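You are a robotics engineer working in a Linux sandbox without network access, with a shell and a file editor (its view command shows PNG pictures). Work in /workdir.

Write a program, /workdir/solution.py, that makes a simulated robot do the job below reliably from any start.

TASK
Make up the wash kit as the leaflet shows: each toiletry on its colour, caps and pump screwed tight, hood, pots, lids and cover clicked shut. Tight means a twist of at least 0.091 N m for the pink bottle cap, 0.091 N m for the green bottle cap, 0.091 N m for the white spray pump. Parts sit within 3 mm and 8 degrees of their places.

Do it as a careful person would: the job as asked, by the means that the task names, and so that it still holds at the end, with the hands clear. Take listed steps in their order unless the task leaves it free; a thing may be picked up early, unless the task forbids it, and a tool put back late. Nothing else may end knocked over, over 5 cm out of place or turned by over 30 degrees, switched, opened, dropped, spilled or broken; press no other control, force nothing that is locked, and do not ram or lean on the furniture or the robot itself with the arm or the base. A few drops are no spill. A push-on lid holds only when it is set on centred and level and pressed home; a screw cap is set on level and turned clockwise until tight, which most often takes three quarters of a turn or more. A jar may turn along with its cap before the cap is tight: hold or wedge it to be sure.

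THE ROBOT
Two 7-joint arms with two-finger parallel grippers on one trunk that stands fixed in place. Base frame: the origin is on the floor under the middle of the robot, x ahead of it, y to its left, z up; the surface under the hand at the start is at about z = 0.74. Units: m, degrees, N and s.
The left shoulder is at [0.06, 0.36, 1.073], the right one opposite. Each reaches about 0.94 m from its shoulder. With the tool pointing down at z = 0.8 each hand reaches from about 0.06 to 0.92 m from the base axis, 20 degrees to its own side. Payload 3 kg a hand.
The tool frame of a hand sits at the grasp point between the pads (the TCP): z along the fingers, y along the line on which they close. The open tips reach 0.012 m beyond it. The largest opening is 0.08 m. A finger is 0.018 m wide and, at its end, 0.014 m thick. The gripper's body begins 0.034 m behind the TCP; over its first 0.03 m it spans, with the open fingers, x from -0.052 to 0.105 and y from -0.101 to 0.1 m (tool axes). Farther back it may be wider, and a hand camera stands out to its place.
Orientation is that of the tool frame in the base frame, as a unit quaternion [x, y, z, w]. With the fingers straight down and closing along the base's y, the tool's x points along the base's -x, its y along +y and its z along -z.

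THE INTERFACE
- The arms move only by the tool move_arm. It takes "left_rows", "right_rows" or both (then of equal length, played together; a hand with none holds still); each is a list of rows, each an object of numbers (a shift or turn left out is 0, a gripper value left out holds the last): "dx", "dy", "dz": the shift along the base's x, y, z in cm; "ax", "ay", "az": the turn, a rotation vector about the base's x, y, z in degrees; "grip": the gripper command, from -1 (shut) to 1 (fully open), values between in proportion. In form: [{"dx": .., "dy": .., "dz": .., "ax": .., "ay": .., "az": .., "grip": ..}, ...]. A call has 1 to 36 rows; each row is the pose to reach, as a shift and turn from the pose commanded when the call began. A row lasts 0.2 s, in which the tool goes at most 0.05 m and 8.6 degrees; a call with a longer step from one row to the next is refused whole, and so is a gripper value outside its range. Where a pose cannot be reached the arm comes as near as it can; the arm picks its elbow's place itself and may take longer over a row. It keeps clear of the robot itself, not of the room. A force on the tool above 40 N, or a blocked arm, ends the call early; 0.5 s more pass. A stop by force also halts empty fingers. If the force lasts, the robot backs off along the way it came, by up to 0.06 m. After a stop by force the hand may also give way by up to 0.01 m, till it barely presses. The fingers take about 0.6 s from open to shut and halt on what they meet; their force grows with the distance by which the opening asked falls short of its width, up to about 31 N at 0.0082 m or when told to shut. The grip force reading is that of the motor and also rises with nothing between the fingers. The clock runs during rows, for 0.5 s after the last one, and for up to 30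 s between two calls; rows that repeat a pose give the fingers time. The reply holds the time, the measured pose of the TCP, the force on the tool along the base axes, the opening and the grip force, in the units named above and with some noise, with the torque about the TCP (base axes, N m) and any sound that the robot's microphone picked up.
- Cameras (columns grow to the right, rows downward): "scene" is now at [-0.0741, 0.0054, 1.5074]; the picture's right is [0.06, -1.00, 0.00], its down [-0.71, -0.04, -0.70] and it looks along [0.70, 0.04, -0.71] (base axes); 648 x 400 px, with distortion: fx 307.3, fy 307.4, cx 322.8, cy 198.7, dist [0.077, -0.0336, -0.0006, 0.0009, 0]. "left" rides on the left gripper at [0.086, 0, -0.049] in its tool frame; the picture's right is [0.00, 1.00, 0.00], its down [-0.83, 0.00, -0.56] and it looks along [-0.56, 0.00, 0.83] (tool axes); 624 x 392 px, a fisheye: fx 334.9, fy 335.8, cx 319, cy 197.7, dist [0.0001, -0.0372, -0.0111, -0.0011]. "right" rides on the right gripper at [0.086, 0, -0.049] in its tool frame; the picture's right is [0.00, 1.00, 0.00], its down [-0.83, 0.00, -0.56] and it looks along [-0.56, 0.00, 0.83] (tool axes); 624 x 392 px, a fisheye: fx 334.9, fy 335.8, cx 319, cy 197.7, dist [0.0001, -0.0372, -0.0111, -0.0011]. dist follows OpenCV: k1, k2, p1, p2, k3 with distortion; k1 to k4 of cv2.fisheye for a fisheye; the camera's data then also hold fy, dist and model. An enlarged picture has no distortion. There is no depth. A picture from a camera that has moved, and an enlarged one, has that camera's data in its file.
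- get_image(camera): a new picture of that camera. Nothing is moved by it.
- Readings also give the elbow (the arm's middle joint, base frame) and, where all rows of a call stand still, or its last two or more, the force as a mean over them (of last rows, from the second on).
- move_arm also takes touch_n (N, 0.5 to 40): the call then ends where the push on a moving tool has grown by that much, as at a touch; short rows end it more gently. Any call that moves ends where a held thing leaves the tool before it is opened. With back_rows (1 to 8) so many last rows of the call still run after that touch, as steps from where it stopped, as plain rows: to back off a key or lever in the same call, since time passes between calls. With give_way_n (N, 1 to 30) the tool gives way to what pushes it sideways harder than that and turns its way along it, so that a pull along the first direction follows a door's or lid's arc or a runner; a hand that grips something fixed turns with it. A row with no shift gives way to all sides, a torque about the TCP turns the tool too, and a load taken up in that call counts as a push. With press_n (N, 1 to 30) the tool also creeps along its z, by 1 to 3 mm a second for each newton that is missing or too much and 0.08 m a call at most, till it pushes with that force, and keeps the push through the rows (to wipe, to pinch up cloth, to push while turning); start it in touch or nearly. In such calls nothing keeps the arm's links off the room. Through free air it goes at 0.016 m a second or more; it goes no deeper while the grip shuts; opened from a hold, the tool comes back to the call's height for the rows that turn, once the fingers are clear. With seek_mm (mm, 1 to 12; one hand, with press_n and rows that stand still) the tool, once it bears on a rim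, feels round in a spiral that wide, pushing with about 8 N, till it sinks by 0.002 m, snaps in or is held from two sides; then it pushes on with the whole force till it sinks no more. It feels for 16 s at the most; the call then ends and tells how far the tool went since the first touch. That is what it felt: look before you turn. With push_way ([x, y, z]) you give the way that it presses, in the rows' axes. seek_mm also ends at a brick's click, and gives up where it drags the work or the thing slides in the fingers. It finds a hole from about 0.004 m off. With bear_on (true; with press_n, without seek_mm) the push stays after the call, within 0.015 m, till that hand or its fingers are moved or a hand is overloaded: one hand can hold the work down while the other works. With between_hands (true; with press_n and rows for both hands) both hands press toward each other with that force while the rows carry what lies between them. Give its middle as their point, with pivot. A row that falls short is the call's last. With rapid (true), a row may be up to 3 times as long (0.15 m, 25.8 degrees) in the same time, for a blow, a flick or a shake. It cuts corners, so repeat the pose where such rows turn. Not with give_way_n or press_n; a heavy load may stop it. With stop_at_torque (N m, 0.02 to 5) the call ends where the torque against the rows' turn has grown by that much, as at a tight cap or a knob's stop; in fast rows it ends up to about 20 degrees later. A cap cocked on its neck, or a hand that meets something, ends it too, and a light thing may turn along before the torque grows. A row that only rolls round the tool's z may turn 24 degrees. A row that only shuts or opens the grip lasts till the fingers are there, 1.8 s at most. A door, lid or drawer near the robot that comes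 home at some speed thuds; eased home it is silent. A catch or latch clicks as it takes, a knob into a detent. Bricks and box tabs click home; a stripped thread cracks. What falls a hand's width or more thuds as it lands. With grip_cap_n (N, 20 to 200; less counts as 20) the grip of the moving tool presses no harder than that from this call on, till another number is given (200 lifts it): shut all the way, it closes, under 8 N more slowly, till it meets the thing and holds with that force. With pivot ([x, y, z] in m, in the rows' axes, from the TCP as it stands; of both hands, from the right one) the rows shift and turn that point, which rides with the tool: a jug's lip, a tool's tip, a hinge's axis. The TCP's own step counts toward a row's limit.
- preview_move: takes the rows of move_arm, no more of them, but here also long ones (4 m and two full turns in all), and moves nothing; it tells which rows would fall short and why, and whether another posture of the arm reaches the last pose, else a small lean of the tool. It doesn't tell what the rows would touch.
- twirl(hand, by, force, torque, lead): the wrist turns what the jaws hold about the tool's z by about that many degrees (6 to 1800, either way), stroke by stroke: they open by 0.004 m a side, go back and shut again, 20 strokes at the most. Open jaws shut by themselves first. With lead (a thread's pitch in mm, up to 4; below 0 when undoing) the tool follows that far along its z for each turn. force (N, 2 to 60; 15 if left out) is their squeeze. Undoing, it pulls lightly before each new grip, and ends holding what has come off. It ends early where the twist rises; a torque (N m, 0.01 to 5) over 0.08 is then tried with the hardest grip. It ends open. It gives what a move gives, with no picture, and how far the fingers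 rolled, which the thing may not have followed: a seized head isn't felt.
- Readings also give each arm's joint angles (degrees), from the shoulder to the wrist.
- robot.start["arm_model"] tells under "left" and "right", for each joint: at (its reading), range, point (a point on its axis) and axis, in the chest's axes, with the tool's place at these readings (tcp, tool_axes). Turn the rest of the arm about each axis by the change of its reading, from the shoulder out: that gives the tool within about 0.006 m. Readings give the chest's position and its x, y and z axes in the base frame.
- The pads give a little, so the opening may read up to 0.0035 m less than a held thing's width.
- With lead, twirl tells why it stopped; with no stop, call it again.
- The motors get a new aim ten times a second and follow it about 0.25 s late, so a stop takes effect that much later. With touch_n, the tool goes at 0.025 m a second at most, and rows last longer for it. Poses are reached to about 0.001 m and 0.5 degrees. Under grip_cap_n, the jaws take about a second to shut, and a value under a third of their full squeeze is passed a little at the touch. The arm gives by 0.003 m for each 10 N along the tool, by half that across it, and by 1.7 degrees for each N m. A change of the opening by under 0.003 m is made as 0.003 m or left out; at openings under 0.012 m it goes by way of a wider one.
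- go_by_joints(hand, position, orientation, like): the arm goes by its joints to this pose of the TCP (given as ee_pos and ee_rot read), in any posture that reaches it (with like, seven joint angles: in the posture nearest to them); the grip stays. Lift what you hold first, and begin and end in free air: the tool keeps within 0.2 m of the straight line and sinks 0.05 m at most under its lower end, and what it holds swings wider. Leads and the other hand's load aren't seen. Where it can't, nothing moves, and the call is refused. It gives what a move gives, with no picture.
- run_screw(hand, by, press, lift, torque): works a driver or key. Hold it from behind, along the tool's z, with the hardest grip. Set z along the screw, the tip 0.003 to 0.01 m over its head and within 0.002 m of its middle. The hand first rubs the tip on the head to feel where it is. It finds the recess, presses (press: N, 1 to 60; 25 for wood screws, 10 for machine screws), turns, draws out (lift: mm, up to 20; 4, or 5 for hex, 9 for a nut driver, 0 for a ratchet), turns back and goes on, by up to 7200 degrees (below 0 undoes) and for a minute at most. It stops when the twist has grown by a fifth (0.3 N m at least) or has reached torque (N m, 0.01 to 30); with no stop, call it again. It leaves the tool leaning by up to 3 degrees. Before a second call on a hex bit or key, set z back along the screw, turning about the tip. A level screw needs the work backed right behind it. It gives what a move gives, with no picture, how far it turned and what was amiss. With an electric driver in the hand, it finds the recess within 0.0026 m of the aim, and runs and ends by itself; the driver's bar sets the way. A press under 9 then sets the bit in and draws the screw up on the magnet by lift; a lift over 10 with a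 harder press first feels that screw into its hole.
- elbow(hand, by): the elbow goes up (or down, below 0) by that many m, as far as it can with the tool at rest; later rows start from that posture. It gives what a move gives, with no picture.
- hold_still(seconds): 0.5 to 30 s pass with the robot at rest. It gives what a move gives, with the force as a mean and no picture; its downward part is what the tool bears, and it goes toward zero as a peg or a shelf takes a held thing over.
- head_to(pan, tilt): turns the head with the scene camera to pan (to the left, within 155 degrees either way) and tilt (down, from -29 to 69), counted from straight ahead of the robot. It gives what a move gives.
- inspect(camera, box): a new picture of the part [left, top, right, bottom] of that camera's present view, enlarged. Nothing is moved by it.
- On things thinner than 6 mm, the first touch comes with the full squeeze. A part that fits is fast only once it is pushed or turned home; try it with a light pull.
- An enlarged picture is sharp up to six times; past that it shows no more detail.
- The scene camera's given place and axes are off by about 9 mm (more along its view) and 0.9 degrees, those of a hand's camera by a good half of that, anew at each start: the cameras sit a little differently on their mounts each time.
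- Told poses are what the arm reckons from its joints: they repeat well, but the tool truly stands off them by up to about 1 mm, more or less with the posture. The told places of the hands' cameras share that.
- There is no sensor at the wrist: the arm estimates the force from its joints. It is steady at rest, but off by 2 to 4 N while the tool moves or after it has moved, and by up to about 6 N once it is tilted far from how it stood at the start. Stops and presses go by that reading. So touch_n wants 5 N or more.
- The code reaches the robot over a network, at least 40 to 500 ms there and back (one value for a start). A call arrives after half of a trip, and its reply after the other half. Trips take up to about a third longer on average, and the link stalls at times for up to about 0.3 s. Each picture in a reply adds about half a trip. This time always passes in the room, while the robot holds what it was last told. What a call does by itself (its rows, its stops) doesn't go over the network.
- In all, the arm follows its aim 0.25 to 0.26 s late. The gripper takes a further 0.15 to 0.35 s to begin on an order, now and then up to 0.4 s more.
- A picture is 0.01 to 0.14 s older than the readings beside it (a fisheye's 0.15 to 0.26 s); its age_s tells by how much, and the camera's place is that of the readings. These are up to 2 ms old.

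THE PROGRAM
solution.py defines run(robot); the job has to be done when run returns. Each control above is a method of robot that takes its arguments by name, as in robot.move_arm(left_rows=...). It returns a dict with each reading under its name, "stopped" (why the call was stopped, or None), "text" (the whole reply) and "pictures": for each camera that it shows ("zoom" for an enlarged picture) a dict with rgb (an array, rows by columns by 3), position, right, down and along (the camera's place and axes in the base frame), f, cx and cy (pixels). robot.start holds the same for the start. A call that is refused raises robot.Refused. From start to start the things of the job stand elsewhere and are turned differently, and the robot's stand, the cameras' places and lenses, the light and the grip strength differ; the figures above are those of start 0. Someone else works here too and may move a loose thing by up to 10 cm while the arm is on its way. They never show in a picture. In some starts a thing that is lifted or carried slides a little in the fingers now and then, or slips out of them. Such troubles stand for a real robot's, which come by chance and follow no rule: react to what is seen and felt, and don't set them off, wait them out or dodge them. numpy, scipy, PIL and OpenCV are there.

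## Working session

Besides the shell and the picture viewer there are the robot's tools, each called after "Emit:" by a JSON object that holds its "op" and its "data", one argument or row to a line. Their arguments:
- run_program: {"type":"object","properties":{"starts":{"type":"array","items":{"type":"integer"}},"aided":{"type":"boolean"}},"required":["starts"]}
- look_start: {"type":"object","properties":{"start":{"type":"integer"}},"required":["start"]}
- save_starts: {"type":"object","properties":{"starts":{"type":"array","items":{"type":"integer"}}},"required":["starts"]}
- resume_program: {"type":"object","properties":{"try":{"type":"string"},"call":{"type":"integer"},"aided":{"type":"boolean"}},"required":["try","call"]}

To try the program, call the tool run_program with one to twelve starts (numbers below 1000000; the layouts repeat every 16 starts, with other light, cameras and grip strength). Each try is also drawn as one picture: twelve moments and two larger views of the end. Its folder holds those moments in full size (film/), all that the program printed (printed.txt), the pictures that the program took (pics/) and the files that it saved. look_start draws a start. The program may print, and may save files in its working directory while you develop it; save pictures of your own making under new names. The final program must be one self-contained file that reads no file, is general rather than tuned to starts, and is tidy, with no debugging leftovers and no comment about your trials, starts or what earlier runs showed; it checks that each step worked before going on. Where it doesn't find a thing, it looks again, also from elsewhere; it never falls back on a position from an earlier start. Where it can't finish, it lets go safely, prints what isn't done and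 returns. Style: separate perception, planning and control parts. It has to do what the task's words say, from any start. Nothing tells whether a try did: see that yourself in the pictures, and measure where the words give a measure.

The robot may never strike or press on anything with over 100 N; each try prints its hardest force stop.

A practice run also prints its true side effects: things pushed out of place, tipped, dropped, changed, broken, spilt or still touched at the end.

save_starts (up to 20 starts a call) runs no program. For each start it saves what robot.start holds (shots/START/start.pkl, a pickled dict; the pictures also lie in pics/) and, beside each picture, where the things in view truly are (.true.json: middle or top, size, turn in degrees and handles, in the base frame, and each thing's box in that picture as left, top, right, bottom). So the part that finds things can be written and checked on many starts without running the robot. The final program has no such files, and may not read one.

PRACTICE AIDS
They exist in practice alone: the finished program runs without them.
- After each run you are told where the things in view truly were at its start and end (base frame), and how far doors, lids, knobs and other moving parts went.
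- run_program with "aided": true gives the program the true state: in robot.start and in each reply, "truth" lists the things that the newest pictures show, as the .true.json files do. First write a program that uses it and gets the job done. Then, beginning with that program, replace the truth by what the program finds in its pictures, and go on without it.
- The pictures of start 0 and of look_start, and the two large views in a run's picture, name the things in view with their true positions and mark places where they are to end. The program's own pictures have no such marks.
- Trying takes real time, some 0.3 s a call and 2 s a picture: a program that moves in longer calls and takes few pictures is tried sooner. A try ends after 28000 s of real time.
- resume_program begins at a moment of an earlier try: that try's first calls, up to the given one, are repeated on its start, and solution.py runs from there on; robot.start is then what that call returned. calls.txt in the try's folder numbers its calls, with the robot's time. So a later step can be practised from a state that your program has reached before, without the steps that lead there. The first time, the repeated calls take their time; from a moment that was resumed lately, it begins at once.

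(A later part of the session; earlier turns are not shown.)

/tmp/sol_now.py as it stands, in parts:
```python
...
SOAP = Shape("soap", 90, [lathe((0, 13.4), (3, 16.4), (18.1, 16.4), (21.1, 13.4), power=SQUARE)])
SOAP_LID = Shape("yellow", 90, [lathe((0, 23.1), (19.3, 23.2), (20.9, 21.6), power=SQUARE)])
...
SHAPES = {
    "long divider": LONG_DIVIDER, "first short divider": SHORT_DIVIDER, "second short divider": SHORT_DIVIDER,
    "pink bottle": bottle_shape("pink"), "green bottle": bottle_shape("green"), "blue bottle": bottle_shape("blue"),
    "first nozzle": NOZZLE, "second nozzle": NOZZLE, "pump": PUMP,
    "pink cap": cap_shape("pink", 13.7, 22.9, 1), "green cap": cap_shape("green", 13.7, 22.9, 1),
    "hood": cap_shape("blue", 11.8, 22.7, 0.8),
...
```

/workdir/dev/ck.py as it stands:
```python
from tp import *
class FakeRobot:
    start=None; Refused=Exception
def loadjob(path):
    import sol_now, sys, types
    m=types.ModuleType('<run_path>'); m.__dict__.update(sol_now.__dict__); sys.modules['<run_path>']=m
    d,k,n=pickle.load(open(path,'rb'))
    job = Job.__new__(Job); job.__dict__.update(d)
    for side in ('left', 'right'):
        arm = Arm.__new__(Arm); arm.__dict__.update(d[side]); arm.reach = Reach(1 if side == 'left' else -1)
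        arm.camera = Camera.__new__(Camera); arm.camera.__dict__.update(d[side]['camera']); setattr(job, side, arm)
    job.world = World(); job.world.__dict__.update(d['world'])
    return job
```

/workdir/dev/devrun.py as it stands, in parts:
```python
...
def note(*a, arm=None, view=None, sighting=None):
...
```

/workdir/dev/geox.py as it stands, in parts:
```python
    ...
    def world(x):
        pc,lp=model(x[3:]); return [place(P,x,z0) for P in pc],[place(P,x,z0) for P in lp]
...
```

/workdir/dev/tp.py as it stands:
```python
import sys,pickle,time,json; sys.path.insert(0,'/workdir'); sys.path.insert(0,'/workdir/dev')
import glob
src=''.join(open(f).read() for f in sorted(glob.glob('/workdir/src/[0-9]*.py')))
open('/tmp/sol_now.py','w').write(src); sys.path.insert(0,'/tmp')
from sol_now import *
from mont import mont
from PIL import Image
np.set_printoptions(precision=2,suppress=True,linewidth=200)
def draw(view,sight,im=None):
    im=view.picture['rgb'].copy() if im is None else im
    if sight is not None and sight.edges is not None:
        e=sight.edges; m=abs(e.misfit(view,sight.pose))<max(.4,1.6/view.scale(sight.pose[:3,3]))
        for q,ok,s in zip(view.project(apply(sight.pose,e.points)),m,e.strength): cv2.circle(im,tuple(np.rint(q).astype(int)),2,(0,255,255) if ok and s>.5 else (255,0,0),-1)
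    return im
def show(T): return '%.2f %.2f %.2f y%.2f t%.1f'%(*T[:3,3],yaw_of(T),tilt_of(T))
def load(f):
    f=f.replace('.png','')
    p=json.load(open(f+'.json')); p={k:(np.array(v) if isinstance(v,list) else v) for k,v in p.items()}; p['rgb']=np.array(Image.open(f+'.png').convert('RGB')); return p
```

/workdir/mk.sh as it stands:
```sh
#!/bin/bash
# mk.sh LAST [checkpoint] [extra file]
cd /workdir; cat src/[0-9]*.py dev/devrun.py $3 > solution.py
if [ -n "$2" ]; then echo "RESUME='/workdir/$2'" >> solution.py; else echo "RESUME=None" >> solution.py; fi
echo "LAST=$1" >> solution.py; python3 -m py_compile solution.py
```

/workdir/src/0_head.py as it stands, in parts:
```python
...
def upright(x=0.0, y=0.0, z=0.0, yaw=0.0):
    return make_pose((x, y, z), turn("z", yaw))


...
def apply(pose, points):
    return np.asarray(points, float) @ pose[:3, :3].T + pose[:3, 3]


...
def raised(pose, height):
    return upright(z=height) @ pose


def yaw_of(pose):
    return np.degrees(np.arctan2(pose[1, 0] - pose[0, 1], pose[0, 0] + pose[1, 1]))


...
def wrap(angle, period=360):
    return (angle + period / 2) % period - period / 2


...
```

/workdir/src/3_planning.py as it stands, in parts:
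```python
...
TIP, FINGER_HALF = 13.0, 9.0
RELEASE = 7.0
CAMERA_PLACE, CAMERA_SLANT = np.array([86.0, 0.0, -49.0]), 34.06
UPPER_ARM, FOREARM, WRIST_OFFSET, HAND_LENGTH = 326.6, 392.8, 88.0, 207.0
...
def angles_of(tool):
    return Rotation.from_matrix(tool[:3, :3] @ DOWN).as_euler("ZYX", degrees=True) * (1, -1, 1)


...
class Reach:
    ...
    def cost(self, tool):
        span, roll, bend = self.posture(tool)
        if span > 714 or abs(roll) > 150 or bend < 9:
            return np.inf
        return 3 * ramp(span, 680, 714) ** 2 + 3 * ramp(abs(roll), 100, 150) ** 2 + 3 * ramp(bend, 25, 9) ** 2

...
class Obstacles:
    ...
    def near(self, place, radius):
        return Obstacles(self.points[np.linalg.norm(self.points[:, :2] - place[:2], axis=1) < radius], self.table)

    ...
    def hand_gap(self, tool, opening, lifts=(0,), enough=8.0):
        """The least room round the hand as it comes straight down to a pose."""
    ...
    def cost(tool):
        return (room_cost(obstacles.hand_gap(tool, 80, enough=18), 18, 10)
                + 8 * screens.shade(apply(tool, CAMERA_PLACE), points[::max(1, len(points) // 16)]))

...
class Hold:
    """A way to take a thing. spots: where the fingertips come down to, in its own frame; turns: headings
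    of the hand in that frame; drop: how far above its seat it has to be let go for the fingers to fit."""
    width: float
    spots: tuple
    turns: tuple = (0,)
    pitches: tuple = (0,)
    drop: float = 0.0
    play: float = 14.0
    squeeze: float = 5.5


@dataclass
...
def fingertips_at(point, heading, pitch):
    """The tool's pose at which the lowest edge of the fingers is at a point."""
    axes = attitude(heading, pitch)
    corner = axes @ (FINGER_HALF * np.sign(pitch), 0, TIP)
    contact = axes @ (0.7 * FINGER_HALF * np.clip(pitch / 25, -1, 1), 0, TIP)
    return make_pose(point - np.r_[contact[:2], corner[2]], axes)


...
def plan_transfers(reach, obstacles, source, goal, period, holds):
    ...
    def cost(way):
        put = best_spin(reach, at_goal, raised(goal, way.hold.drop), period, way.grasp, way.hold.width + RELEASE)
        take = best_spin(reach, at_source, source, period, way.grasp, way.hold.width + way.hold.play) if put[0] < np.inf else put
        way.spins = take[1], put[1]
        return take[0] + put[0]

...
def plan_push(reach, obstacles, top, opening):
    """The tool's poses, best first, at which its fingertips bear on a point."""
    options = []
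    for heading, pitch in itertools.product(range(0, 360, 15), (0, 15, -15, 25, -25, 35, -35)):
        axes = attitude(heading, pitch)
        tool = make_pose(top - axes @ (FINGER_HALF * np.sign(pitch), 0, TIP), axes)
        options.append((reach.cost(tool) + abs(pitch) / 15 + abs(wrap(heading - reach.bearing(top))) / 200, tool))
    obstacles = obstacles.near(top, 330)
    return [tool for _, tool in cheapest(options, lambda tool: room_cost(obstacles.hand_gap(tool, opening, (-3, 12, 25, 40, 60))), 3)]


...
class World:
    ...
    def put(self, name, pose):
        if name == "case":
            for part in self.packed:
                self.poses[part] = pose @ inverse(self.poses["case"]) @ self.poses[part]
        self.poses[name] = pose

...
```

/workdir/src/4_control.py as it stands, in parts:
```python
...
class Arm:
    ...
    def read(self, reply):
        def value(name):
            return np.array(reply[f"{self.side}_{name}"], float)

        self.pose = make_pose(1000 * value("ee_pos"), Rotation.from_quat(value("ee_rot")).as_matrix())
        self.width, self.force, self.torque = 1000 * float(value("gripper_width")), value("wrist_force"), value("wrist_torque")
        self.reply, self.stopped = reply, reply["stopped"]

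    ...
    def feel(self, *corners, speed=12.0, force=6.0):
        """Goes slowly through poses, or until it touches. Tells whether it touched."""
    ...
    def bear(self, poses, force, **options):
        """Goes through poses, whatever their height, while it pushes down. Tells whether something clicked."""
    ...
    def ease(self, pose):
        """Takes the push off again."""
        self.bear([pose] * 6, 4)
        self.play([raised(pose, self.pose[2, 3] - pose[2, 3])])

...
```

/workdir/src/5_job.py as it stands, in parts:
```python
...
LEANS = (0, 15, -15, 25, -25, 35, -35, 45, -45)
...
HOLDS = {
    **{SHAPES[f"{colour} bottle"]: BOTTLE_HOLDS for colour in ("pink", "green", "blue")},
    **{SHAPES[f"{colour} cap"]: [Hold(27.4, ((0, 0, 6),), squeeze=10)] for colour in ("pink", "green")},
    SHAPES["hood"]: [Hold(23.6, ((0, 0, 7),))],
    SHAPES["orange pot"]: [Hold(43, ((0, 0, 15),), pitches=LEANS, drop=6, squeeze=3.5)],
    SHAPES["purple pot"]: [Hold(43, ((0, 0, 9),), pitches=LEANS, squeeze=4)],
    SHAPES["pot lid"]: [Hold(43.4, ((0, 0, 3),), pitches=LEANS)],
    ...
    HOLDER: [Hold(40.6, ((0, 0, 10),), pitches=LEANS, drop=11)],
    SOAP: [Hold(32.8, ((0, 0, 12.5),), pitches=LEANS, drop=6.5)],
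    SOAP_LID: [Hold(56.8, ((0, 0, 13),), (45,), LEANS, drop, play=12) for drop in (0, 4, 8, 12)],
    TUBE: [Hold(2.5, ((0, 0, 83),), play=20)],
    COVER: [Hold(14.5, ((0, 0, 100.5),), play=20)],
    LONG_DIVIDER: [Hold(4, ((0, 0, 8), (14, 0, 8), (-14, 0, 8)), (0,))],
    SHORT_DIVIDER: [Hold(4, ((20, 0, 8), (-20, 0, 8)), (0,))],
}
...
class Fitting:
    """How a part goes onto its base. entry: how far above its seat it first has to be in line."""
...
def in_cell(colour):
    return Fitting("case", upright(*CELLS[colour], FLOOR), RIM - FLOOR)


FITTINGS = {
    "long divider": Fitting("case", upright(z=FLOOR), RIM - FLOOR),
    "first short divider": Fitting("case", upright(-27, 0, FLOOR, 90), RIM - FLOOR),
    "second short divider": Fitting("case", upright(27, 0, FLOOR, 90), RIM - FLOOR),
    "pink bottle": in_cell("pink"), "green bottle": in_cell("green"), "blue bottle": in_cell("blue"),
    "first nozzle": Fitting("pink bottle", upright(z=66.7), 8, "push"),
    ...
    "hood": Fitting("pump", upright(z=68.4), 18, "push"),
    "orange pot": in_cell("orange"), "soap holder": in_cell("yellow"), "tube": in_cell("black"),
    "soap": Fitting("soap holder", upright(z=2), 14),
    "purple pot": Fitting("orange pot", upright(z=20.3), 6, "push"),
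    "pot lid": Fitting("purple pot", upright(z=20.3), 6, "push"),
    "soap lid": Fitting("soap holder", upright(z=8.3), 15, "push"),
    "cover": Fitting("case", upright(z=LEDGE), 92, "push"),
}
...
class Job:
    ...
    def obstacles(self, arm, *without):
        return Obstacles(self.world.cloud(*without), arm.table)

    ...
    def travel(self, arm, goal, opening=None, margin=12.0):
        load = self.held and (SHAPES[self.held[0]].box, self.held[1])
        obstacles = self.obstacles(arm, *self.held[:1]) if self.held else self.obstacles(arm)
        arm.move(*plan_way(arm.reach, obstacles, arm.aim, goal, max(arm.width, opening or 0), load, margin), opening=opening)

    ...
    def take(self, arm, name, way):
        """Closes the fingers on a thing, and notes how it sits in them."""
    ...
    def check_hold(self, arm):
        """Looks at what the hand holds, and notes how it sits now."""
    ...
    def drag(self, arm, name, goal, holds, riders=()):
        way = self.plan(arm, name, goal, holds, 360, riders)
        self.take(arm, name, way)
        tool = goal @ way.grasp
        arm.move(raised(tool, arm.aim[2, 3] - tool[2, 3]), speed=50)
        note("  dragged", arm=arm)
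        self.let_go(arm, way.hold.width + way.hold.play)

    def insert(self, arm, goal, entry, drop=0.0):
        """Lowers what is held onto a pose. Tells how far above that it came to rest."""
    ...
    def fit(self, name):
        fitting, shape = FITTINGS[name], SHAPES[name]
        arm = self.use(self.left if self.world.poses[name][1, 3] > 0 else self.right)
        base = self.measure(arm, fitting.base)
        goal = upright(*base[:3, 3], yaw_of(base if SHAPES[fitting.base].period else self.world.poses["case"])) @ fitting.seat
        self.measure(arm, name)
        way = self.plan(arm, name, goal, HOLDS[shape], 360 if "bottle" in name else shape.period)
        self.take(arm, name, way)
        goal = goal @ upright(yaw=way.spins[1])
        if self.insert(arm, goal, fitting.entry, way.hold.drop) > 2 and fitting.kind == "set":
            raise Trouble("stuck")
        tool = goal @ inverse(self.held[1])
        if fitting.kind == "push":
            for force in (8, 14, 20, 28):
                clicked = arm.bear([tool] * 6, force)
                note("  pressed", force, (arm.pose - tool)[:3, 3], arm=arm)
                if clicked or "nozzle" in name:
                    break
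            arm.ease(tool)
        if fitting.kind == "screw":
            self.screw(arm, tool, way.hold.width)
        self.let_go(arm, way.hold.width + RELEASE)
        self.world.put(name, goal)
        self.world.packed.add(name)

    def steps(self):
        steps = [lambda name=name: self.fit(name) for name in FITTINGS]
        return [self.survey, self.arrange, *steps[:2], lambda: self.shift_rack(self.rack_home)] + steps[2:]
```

Emit:
{"op": "resume_program", "data": {
  "try": "runs/028_start1",
  "call": 412
}}

```text
start 1: the program ran to its end; ended at 873 s after 25 calls; force stops 0; side effects: none; picture: runs/030_start1/film.png
truly, at the start (base frame, m): grey wash case middle [0.697, -0.019, 0.752], turned -86.0 degrees; long divider middle [0.896, 0.296, 0.757], turned -93.0 degrees; short divider middle [0.856, 0.298, 0.757], turned -93.0 degrees; short divider middle [0.816, 0.3, 0.757], turned -93.0 degrees; pink travel bottle middle [0.802, 0.049, 0.777], turned -90.0 degrees; white bottle nozzle middle [0.677, -0.212, 0.756], turned -84.0 degrees; green travel bottle middle [0.831, 0.147, 0.777], turned -74.0 degrees; white bottle nozzle middle [0.684, -0.269, 0.756], turned -84.0 degrees; blue spray bottle middle [0.726, 0.236, 0.777], turned -83.0 degrees; orange cream pot middle [0.636, 0.144, 0.753], turned -81.0 degrees; yellow soap holder middle [0.558, 0.181, 0.748], turned -90.0 degrees; small soap cake middle [0.67, 0.232, 0.75], turned -96.0 degrees; small black tube middle [0.715, 0.45, 0.784], turned -74.0 degrees; pink bottle cap middle [0.585, -0.107, 0.752], turned -128.0 degrees; green bottle cap middle [0.566, -0.177, 0.752], turned -75.0 degrees; white spray pump middle [0.692, -0.347, 0.795], turned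 -84.0 degrees
truly, at the end (base frame, m): grey wash case middle [0.674, 0.003, 0.752], turned -90.0 degrees; long divider middle [0.674, 0.004, 0.753], turned -90.0 degrees; short divider middle [0.674, 0.031, 0.753], turned 0.0 degrees; short divider middle [0.674, -0.023, 0.753], turned 0.0 degrees; pink travel bottle middle [0.703, 0.059, 0.781], turned -106.0 degrees; green travel bottle middle [0.702, 0.006, 0.781], turned -175.0 degrees; blue spray bottle middle [0.698, -0.051, 0.781], turned -139.0 degrees; orange cream pot middle [0.645, 0.057, 0.757], turned 128.0 degrees; yellow soap holder middle [0.558, 0.181, 0.748], turned -90.0 degrees; small soap cake middle [0.67, 0.232, 0.75], turned -96.0 degrees; small black tube middle [0.715, 0.45, 0.784], turned -74.0 degrees; pink bottle cap middle [0.703, 0.059, 0.819], turned -147.0 degrees; green bottle cap middle [0.702, 0.006, 0.819], turned -147.0 degrees; white spray pump middle [0.698, -0.051, 0.796], turned -105.0 degrees; blue spray hood middle [0.698, -0.051, 0.834], turned -78.0 degrees; purple cream pot middle [0.641, 0.368, 0.753], turned -113.0 degrees
#415   measured case (673.8 4.2 738.8 y-90.3 t0.0) 1.00 moved [-2.7 3.7 -0.1]
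#417   measured orange pot (635.0 144.7 738.8 y-90.0 t0.0) 0.96 moved [0.0 -0.3 -0.1]
#418   plan orange pot take [-15.0 -15.0 -0.0] put [-165.3 -15.0 0.0] at [-0.3 0.0 29.9] drop 6
#422   took orange pot error [0.1 -0.0 -0.3] | w41.3 f[0.3 1.2 1.7] 
#424   in hand orange pot 0.91 shift [-1.0 0.3 0.2] [-0.0 -0.3 -0.1]
#431   over [-0.4 -0.4 -0.1] [0.0 0.2 -0.1]
#432   lowered [-0.6 -0.4 6.1] [0.0 0.2 -0.1] | w41.3 f[0.1 0.8 0.9] 
== step 15 done; resume 16 at call 433 cpu 1
#435   measured case (673.4 4.4 738.8 y-90.4 t0.0) 1.00 moved [-0.2 -0.4 -0.2]
#437   measured soap holder (558.0 181.4 739.2 y-90.7 t0.0) 1.00 moved [-0.1 -0.0 0.2]
Traceback (most recent call last):
  File "solution.py", line 1470, in run
    try: step()
         ~~~~^^
  File "solution.py", line 1408, in <lambda>
    steps = [lambda name=name: self.fit(name) for name in FITTINGS]
                               ~~~~~~~~^^^^^^
  File "solution.py", line 1388, in fit
    way = self.plan(arm, name, goal, HOLDS[shape], 360 if "bottle" in name else shape.period)
  File "solution.py", line 1261, in plan
    raise Trouble(f"there is no way to take the {name}")
<run_path>.Trouble: there is no way to take the soap holder
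```

```bash
cd /workdir; cat > /tmp/a.py <<'E'
import sys; sys.path.insert(0,'/workdir/dev')
from ck import *
j=loadjob('/workdir/runs/030_start1/ck16.pkl')
case=j.world.poses['case']
for n in ('soap holder','tube','soap','purple pot','pot lid','soap lid'):
    f=FITTINGS[n]; goal=upright(*j.world.poses[f.base][:3,3],yaw_of(case))@f.seat
    arm=j.left if j.world.poses[n][1,3]>0 else j.right
    ob=j.obstacles(arm,n).near(goal[:3,3],330); print(n)
    for hold in HOLDS[SHAPES[n]]:
      for sp in range(0,360,SHAPES[n].period or 45):
        row=[]
        for p in sorted(hold.pitches):
            t=raised(goal,hold.drop)@upright(yaw=sp)@fingertips_at(np.array(hold.spots[0]),hold.turns[0],p)
            c=arm.reach.cost(t)
            row.append('%d:%s'%(p,'%.1f'%ob.hand_gap(t,hold.width+RELEASE,(0,12,25,40,60,85)) if c<np.inf else 'R'))
        print('  drop',hold.drop,'h%4.0f'%wrap(angles_of(t)[0]),' '.join('%9s'%r for r in row))
    j.world.put(n,goal)
E
python3 /tmp/a.py
```

```text
soap holder
  drop 11 h -90 -45:-20.2 -35:-20.5 -25:-13.6  -15:-7.8    0:-8.4   15:-8.2   25:-8.6   35:-9.7  45:-14.8
  drop 11 h  -0     -45:R     -35:R -25:-14.5 -15:-14.5    0:-9.9   15:-0.0    25:0.1      35:R      45:R
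  drop 11 h  90 -45:-14.8  -35:-9.7  -25:-8.6  -15:-8.2       0:R      15:R      25:R      35:R      45:R
  drop 11 h 180  -45:-0.2  -35:-0.2   -25:0.1  -15:-0.0    0:-0.2   15:-6.6  25:-13.6      35:R      45:R
tube
  drop 0.0 h -90     0:8.0
  drop 0.0 h  90       0:R
soap
  drop 6.5 h -90 -45:-20.2 -35:-20.5 -25:-13.9 -15:-14.3   0:-14.2   15:-7.0   25:-7.5   35:-9.7  45:-14.8
  drop 6.5 h  -0     -45:R     -35:R -25:-14.5 -15:-14.5    0:-9.9   15:-7.0   25:-4.5      35:R      45:R
  drop 6.5 h  90 -45:-14.8  -35:-9.7  -25:-7.5  -15:-7.0       0:R      15:R      25:R      35:R      45:R
  drop 6.5 h 180  -45:-0.0  -35:-1.0  -25:-4.5  -15:-7.0    0:-7.5   15:-7.0  25:-13.6      35:R      45:R
purple pot
  drop 0.0 h -90  -45:-9.0  -35:-9.0  -25:-6.9  -15:-6.9    0:-7.9   15:-8.0   25:-7.1   35:-6.9   45:-3.7
  drop 0.0 h -45     -45:R -35:-14.4 -25:-13.2  -15:-4.5     0:4.5    15:7.8      25:R      35:R    45:3.5
  drop 0.0 h  -0     -45:R -35:-14.1 -25:-14.1 -15:-14.5    0:-6.3   15:-6.8   25:-2.5      35:R      45:R
  drop 0.0 h  45  -45:-9.0  -35:-8.9  -25:-7.0  -15:-7.0    0:-6.9   15:-7.0      25:R      35:R      45:R
  drop 0.0 h  90  -45:-3.7  -35:-6.9  -25:-7.1  -15:-8.0       0:R      15:R      25:R      35:R      45:R
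  drop 0.0 h 135   -45:8.0     -35:R     -25:R     -15:R       0:R   15:-6.8   25:-6.8   35:-8.9      45:R
  drop 0.0 h 180   -45:8.0   -35:5.2  -25:-2.5  -15:-6.8    0:-6.3   15:-6.9   25:-7.2   35:-9.0      45:R
  drop 0.0 h-135 -45:-14.1  -35:-5.8  -25:-6.9  -15:-7.0    0:-6.9   15:-7.0   25:-7.0   35:-8.9   45:-9.0
pot lid
  drop 0.0 h -90  -45:-7.1  -35:-5.1  -25:-5.5     -15:R       0:R      15:R      25:R      35:R      45:R
  drop 0.0 h -45 -45:-14.3 -35:-14.4  -25:-7.2   -15:0.3     0:7.6    15:7.7      25:R      35:R      45:R
  drop 0.0 h  -0     -45:R     -35:R -25:-10.3  -15:-2.6     0:1.6    15:4.2    25:6.5    35:7.8      45:R
  drop 0.0 h  45     -45:R     -35:R     -25:R   -15:2.3     0:4.3   15:-0.4      25:R      35:R      45:R
  drop 0.0 h  90     -45:R     -35:R  -25:-7.4  -15:-7.9    0:-8.1  15:-11.7  25:-14.1  35:-13.6  45:-15.0
  drop 0.0 h 135   -45:7.8   -35:7.8   -25:7.1   -15:7.7     0:7.6   15:-3.9   25:-3.9   35:-6.9   45:-8.0
  drop 0.0 h 180   -45:7.8   -35:7.8   -25:6.5   -15:4.2     0:1.6    15:4.2   25:-0.8      35:R      45:R
  drop 0.0 h-135     -45:R     -35:R     -25:R  -15:-0.4     0:4.3    15:2.3      25:R      35:R      45:R
soap lid
  drop 0 h -45 -45:-28.2 -35:-18.1 -25:-13.4  -15:-8.4    0:-6.6   15:-7.0      25:R      35:R      45:R
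  drop 0 h  45     -45:R     -35:R  -25:-9.9  -15:-8.9    0:-8.6   15:-8.8      25:R      35:R   45:-8.7
  drop 0 h 135  -45:-8.5  -35:-6.1  -25:-7.0  -15:-7.0   0:-13.8   15:-8.4   25:-9.0  35:-18.1  45:-28.2
  drop 0 h-135  -45:-8.7     -35:R     -25:R     -15:R    0:-8.6  15:-10.6  25:-11.6      35:R      45:R
  drop 4 h -45 -45:-25.4 -35:-15.8 -25:-12.9  -15:-7.0    0:-6.6   15:-6.9      25:R      35:R      45:R
  drop 4 h  45     -45:R     -35:R  -25:-9.5  -15:-8.9    0:-8.2   15:-9.0      25:R      35:R   45:-9.0
  drop 4 h 135  -45:-5.7  -35:-4.6  -25:-6.8  -15:-6.9   0:-13.8   15:-7.0   25:-9.0  35:-15.8  45:-25.4
  drop 4 h-135  -45:-9.0     -35:R     -25:R     -15:R    0:-8.2  15:-10.1  25:-10.9      35:R      45:R
  drop 8 h -45 -45:-22.6 -35:-14.3 -25:-12.1  -15:-7.0    0:-6.7   15:-7.0      25:R      35:R      45:R
  drop 8 h  45     -45:R     -35:R  -25:-9.1  -15:-9.0    0:-8.1   15:-9.0      25:R      35:R   45:-9.0
  drop 8 h 135  -45:-4.2  -35:-5.1  -25:-7.0  -15:-7.0   0:-12.7   15:-7.0   25:-7.9  35:-13.6  45:-22.6
  drop 8 h-135  -45:-9.0     -35:R     -25:R     -15:R    0:-8.1  15:-10.3   25:-8.7      35:R      45:R
  drop 12 h -45 -45:-19.8 -35:-14.3 -25:-12.1  -15:-6.1    0:-5.8   15:-5.9      25:R      35:R      45:R
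  drop 12 h  45     -45:R     -35:R  -25:-7.4  -15:-7.0    0:-6.7   15:-7.0      25:R      35:R   45:-8.6
  drop 12 h 135  -45:-3.6  -35:-2.1  -25:-5.1  -15:-5.9    0:-8.7   15:-6.2   25:-6.9  35:-11.1  45:-19.8
  drop 12 h-135  -45:-8.6     -35:R     -25:R     -15:R    0:-6.7  15:-10.6   25:-7.0      35:R      45:R
```

```bash
cd /workdir
python3 - <<'E'
s=open('src/5_job.py').read()
s=s.replace('''    SOAP: [Hold(32.8, ((0, 0, 12.5),), pitches=LEANS, drop=6.5)],
    SOAP_LID: [Hold(56.8, ((0, 0, 13),), (45,), LEANS, drop, play=12) for drop in (0, 4, 8, 12)],
''','''    SOAP: [Hold(32.8, ((0, 0, 12.5),), pitches=LEANS, drop=6.5)]
    + [Hold(32.8, ((-side * back, 0, z),), pitches=(side * lean,), drop=19 - z)
       for side in (1, -1) for lean, back, z in ((15, 16, 9), (25, 16, 7), (35, 14, 7))],
    SOAP_LID: [Hold(45.6, ((-side * back, 0, z),), pitches=(side * lean,), drop=12.7 - z, release=4)
               for side in (1, -1) for lean, back, z in ((15, 26.3, 9), (15, 27.8, 9), (25, 27.9, 6.5), (25, 29.4, 6.5))],
''')
s=s.replace('''    "orange pot": in_cell("orange"), "soap holder": in_cell("yellow"), "tube": in_cell("black"),''','''    "soap holder": in_cell("yellow"), "orange pot": in_cell("orange"), "tube": in_cell("black"),''')
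s=s.replace('''    "pot lid": Fitting("purple pot", upright(z=20.3), 6, "push"),
    "soap lid": Fitting("soap holder", upright(z=8.3), 15, "push"),
''','''    "soap lid": Fitting("soap holder", upright(z=8.3), 15, "press"),
    "pot lid": Fitting("purple pot", upright(z=20.3), 6, "push"),
''')
s=s.replace("way.hold.width + RELEASE","way.hold.width + way.hold.release")
s=s.replace('''        self.world.packed.add(name)

    def steps''','''        self.world.packed.add(name)
        if fitting.kind == "press":
            self.press_home(arm, name)

    def press_home(self, arm, name):
        pose = self.world.poses[name]
        top = apply(pose, (0, 0, SHAPES[name].height))
        tool = plan_push(arm.reach, self.obstacles(arm, name), top, 0)[0]
        note("  push", angles_of(tool))
        self.travel(arm, raised(tool, 25), 0)
        arm.feel(raised(tool, -2))
        note("  touched", (arm.pose - tool)[:3, 3], arm=arm)
        for force in (8, 14, 20, 28):
            clicked = arm.bear([tool] * 6, force)
            note("  pressed", force, (arm.pose - tool)[:3, 3], arm=arm)
            if clicked:
                break
        arm.ease(tool)

    def steps''')
s=s.replace('360 if "bottle" in name else shape.period','360 if "bottle" in name or name == "tube" else shape.period')
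s=s.replace('''        self.take(arm, name, way)
        goal = goal @''','''        self.take(arm, name, way)
        self.check_hold(arm)
        goal = goal @''')
open('src/5_job.py','w').write(s)
s=open('src/3_planning.py').read()
s=s.replace("    squeeze: float = 5.5\n","    squeeze: float = 5.5\n    release: float = 7.0\n").replace("RELEASE = 7.0\n","").replace("way.hold.width + RELEASE","way.hold.width + way.hold.release")
s=s.replace("(0, 15, -15, 25, -25, 35, -35)):","(0, 15, -15, 25, -25, 35, -35, 45, -45)):")
open('src/3_planning.py','w').write(s)
E
./mk.sh 30 runs/028_start1/ck15.pkl
```

```text
(no output)
```

Emit:
{"op": "resume_program", "data": {
  "try": "runs/028_start1",
  "call": 412
}}

```text
start 1: the program ran to its end; ended at 1001 s after 98 calls; force stops 0; side effects: wk tin lid is still touched; picture: runs/031_start1/film.png
truly, at the start (base frame, m): grey wash case middle [0.697, -0.019, 0.752], turned -86.0 degrees; long divider middle [0.896, 0.296, 0.757], turned -93.0 degrees; short divider middle [0.856, 0.298, 0.757], turned -93.0 degrees; short divider middle [0.816, 0.3, 0.757], turned -93.0 degrees; pink travel bottle middle [0.802, 0.049, 0.777], turned -90.0 degrees; white bottle nozzle middle [0.677, -0.212, 0.756], turned -84.0 degrees; green travel bottle middle [0.831, 0.147, 0.777], turned -74.0 degrees; white bottle nozzle middle [0.684, -0.269, 0.756], turned -84.0 degrees; blue spray bottle middle [0.726, 0.236, 0.777], turned -83.0 degrees; orange cream pot middle [0.636, 0.144, 0.753], turned -81.0 degrees; yellow soap holder middle [0.558, 0.181, 0.748], turned -90.0 degrees; small soap cake middle [0.67, 0.232, 0.75], turned -96.0 degrees; small black tube middle [0.715, 0.45, 0.784], turned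 -74.0 degrees; pink bottle cap middle [0.585, -0.107, 0.752], turned -128.0 degrees; green bottle cap middle [0.566, -0.177, 0.752], turned -75.0 degrees; white spray pump middle [0.692, -0.347, 0.795], turned -84.0 degrees
truly, at the end (base frame, m): grey wash case middle [0.674, 0.003, 0.752], turned -90.0 degrees; long divider middle [0.674, 0.004, 0.753], turned -90.0 degrees; short divider middle [0.674, 0.031, 0.753], turned 0.0 degrees; short divider middle [0.674, -0.023, 0.753], turned 0.0 degrees; pink travel bottle middle [0.703, 0.059, 0.781], turned -106.0 degrees; green travel bottle middle [0.702, 0.006, 0.781], turned -175.0 degrees; blue spray bottle middle [0.698, -0.051, 0.781], turned -139.0 degrees; orange cream pot middle [0.646, 0.058, 0.757], turned 128.0 degrees; yellow soap holder middle [0.645, 0.004, 0.752], turned 90.0 degrees; small soap cake middle [0.646, 0.004, 0.758], turned 2.0 degrees; small black tube middle [0.646, -0.05, 0.788], turned -90.0 degrees; pink bottle cap middle [0.703, 0.059, 0.819], turned -147.0 degrees; green bottle cap middle [0.702, 0.006, 0.819], turned -147.0 degrees; white spray pump middle [0.698, -0.051, 0.796], turned -105.0 degrees; blue spray hood middle [0.698, -0.051, 0.834], turned -78.0 degrees; purple cream pot middle [0.646, 0.058, 0.777], turned -159.0 degrees
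457   in hand tube 1.00 shift [-2.8 0.0 5.3] [0.2 -1.2 -0.3]
#460   over [-0.0 0.3 0.3] [0.0 0.2 0.0]
#461   lowered [0.2 -1.0 1.3] [0.0 0.2 0.0] | w0.0 f[1.0 0.9 1.5] ['touch']
== step 17 done; resume 18 at call 462 cpu 1
#464   measured soap holder (644.8 4.8 743.1 y179.6 t0.0) 1.00 moved [1.7 -0.3 0.3]
#466   measured soap (668.7 232.7 738.8 y-95.9 t0.0) 1.00 moved [0.8 -0.6 -0.1]
#467   plan soap take [-95.9 15.0 0.0] put [-0.4 15.0 0.0] at [-15.7 0.0 23.9] drop 10
#471   took soap error [-1.0 -0.4 0.2] | w31.7 f[-0.1 0.8 0.7] 
#472   in hand soap 0.71 shift [-2.1 0.3 0.9] [0.2 2.2 0.1]
#474   in hand soap 0.81 shift [-1.5 0.2 0.5] [-0.1 2.6 -0.7]
#476   over [0.1 0.1 0.0] [0.1 -0.2 -0.2]
#477   lowered [0.1 0.4 10.0] [0.1 -0.2 -0.2] | w31.7 f[0.7 -0.4 1.0] 
== step 18 done; resume 19 at call 478 cpu 1
#480   measured orange pot (645.7 58.6 743.0 y-165.4 t0.0) 0.91 moved [1.2 -0.3 0.2]
#482   measured purple pot (640.5 368.8 738.9 y-90.0 t0.0) 0.87 moved [0.5 0.0 -0.0]
#483   plan purple pot take [-0.0 -0.0 0.0] put [-45.4 -0.0 0.0] at [0.0 0.0 22.0] drop 0.00
#487   took purple pot error [0.2 0.6 0.1] | w41.3 f[0.1 1.1 1.8] 
#488   in hand purple pot 0.88 shift [-1.3 0.3 1.1] [-0.0 -0.6 0.0]
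#490   in hand purple pot 0.97 shift [-0.4 0.2 0.6] [-0.1 -0.5 -0.0]
#493   over [-0.2 0.3 0.1] [0.0 0.0 -0.2]
#494   lowered [-0.3 -0.2 1.1] [0.0 0.0 -0.2] | w42.6 f[0.9 2.1 0.0] ['touch']
#495   pressed 8 [0.1 -0.2 0.9] | w42.6 f[0.0 2.2 8.6] 
#496   pressed 14 [0.1 -0.3 0.7] | w42.6 f[-0.1 3.1 14.1] 
#497   pressed 20 [0.4 -0.3 -0.2] | w42.6 f[-2.2 4.4 20.2] ['heard: snap']
== step 19 done; resume 20 at call 500 cpu 1
#503   measured soap holder (644.3 4.8 743.3 y179.8 t0.0) 0.88 moved [0.6 0.0 0.2]
#505   measured soap lid (813.8 -51.0 739.4 y-90.8 t0.0) 1.00 moved [0.2 0.1 -0.0]
#506   plan soap lid take [89.2 25.0 0.0] put [-0.2 25.0 0.0] at [-29.2 0.0 22.1] drop 6.20
#510   took soap lid error [-0.3 0.3 -0.3] | w41.4 f[-0.1 0.4 -1.0] 
Traceback (most recent call last):
  File "solution.py", line 1491, in run
    try: step()
         ~~~~^^
  File "solution.py", line 1429, in <lambda>
    steps = [lambda name=name: self.fit(name) for name in FITTINGS]
                               ~~~~~~~~^^^^^^
  File "solution.py", line 1392, in fit
    self.take(arm, name, way)
    ~~~~~~~~~^^^^^^^^^^^^^^^^
  File "solution.py", line 1278, in take
    raise Trouble(f"the fingers did not close on the {name}")
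<run_path>.Trouble: the fingers did not close on the soap lid
```

```bash
cd /workdir; ls; wc -l src/*.py dev/*.py
```

```text
__pycache__
build.sh
dev
mk.sh
pics
runs
shots
solution.py
src
start0
    88 src/0_head.py
   128 src/1_parts.py
   376 src/2_perception.py
   331 src/3_planning.py
   107 src/4_control.py
   400 src/5_job.py
    60 dev/calx.py
    13 dev/ck.py
    18 dev/col.py
    11 dev/col2.py
    64 dev/devrun.py
    25 dev/geo1.py
    30 dev/geo2.py
    41 dev/geo3.py
    27 dev/geo4.py
    74 dev/geox.py
    18 dev/lay.py
    27 dev/leaf.py
    51 dev/lib0.py
    11 dev/mont.py
    22 dev/t1.py
    29 dev/t2.py
    28 dev/t3.py
    11 dev/t4.py
    17 dev/t5.py
    18 dev/tp.py
     7 dev/truth.py
    19 dev/x1.py
  2051 total
```

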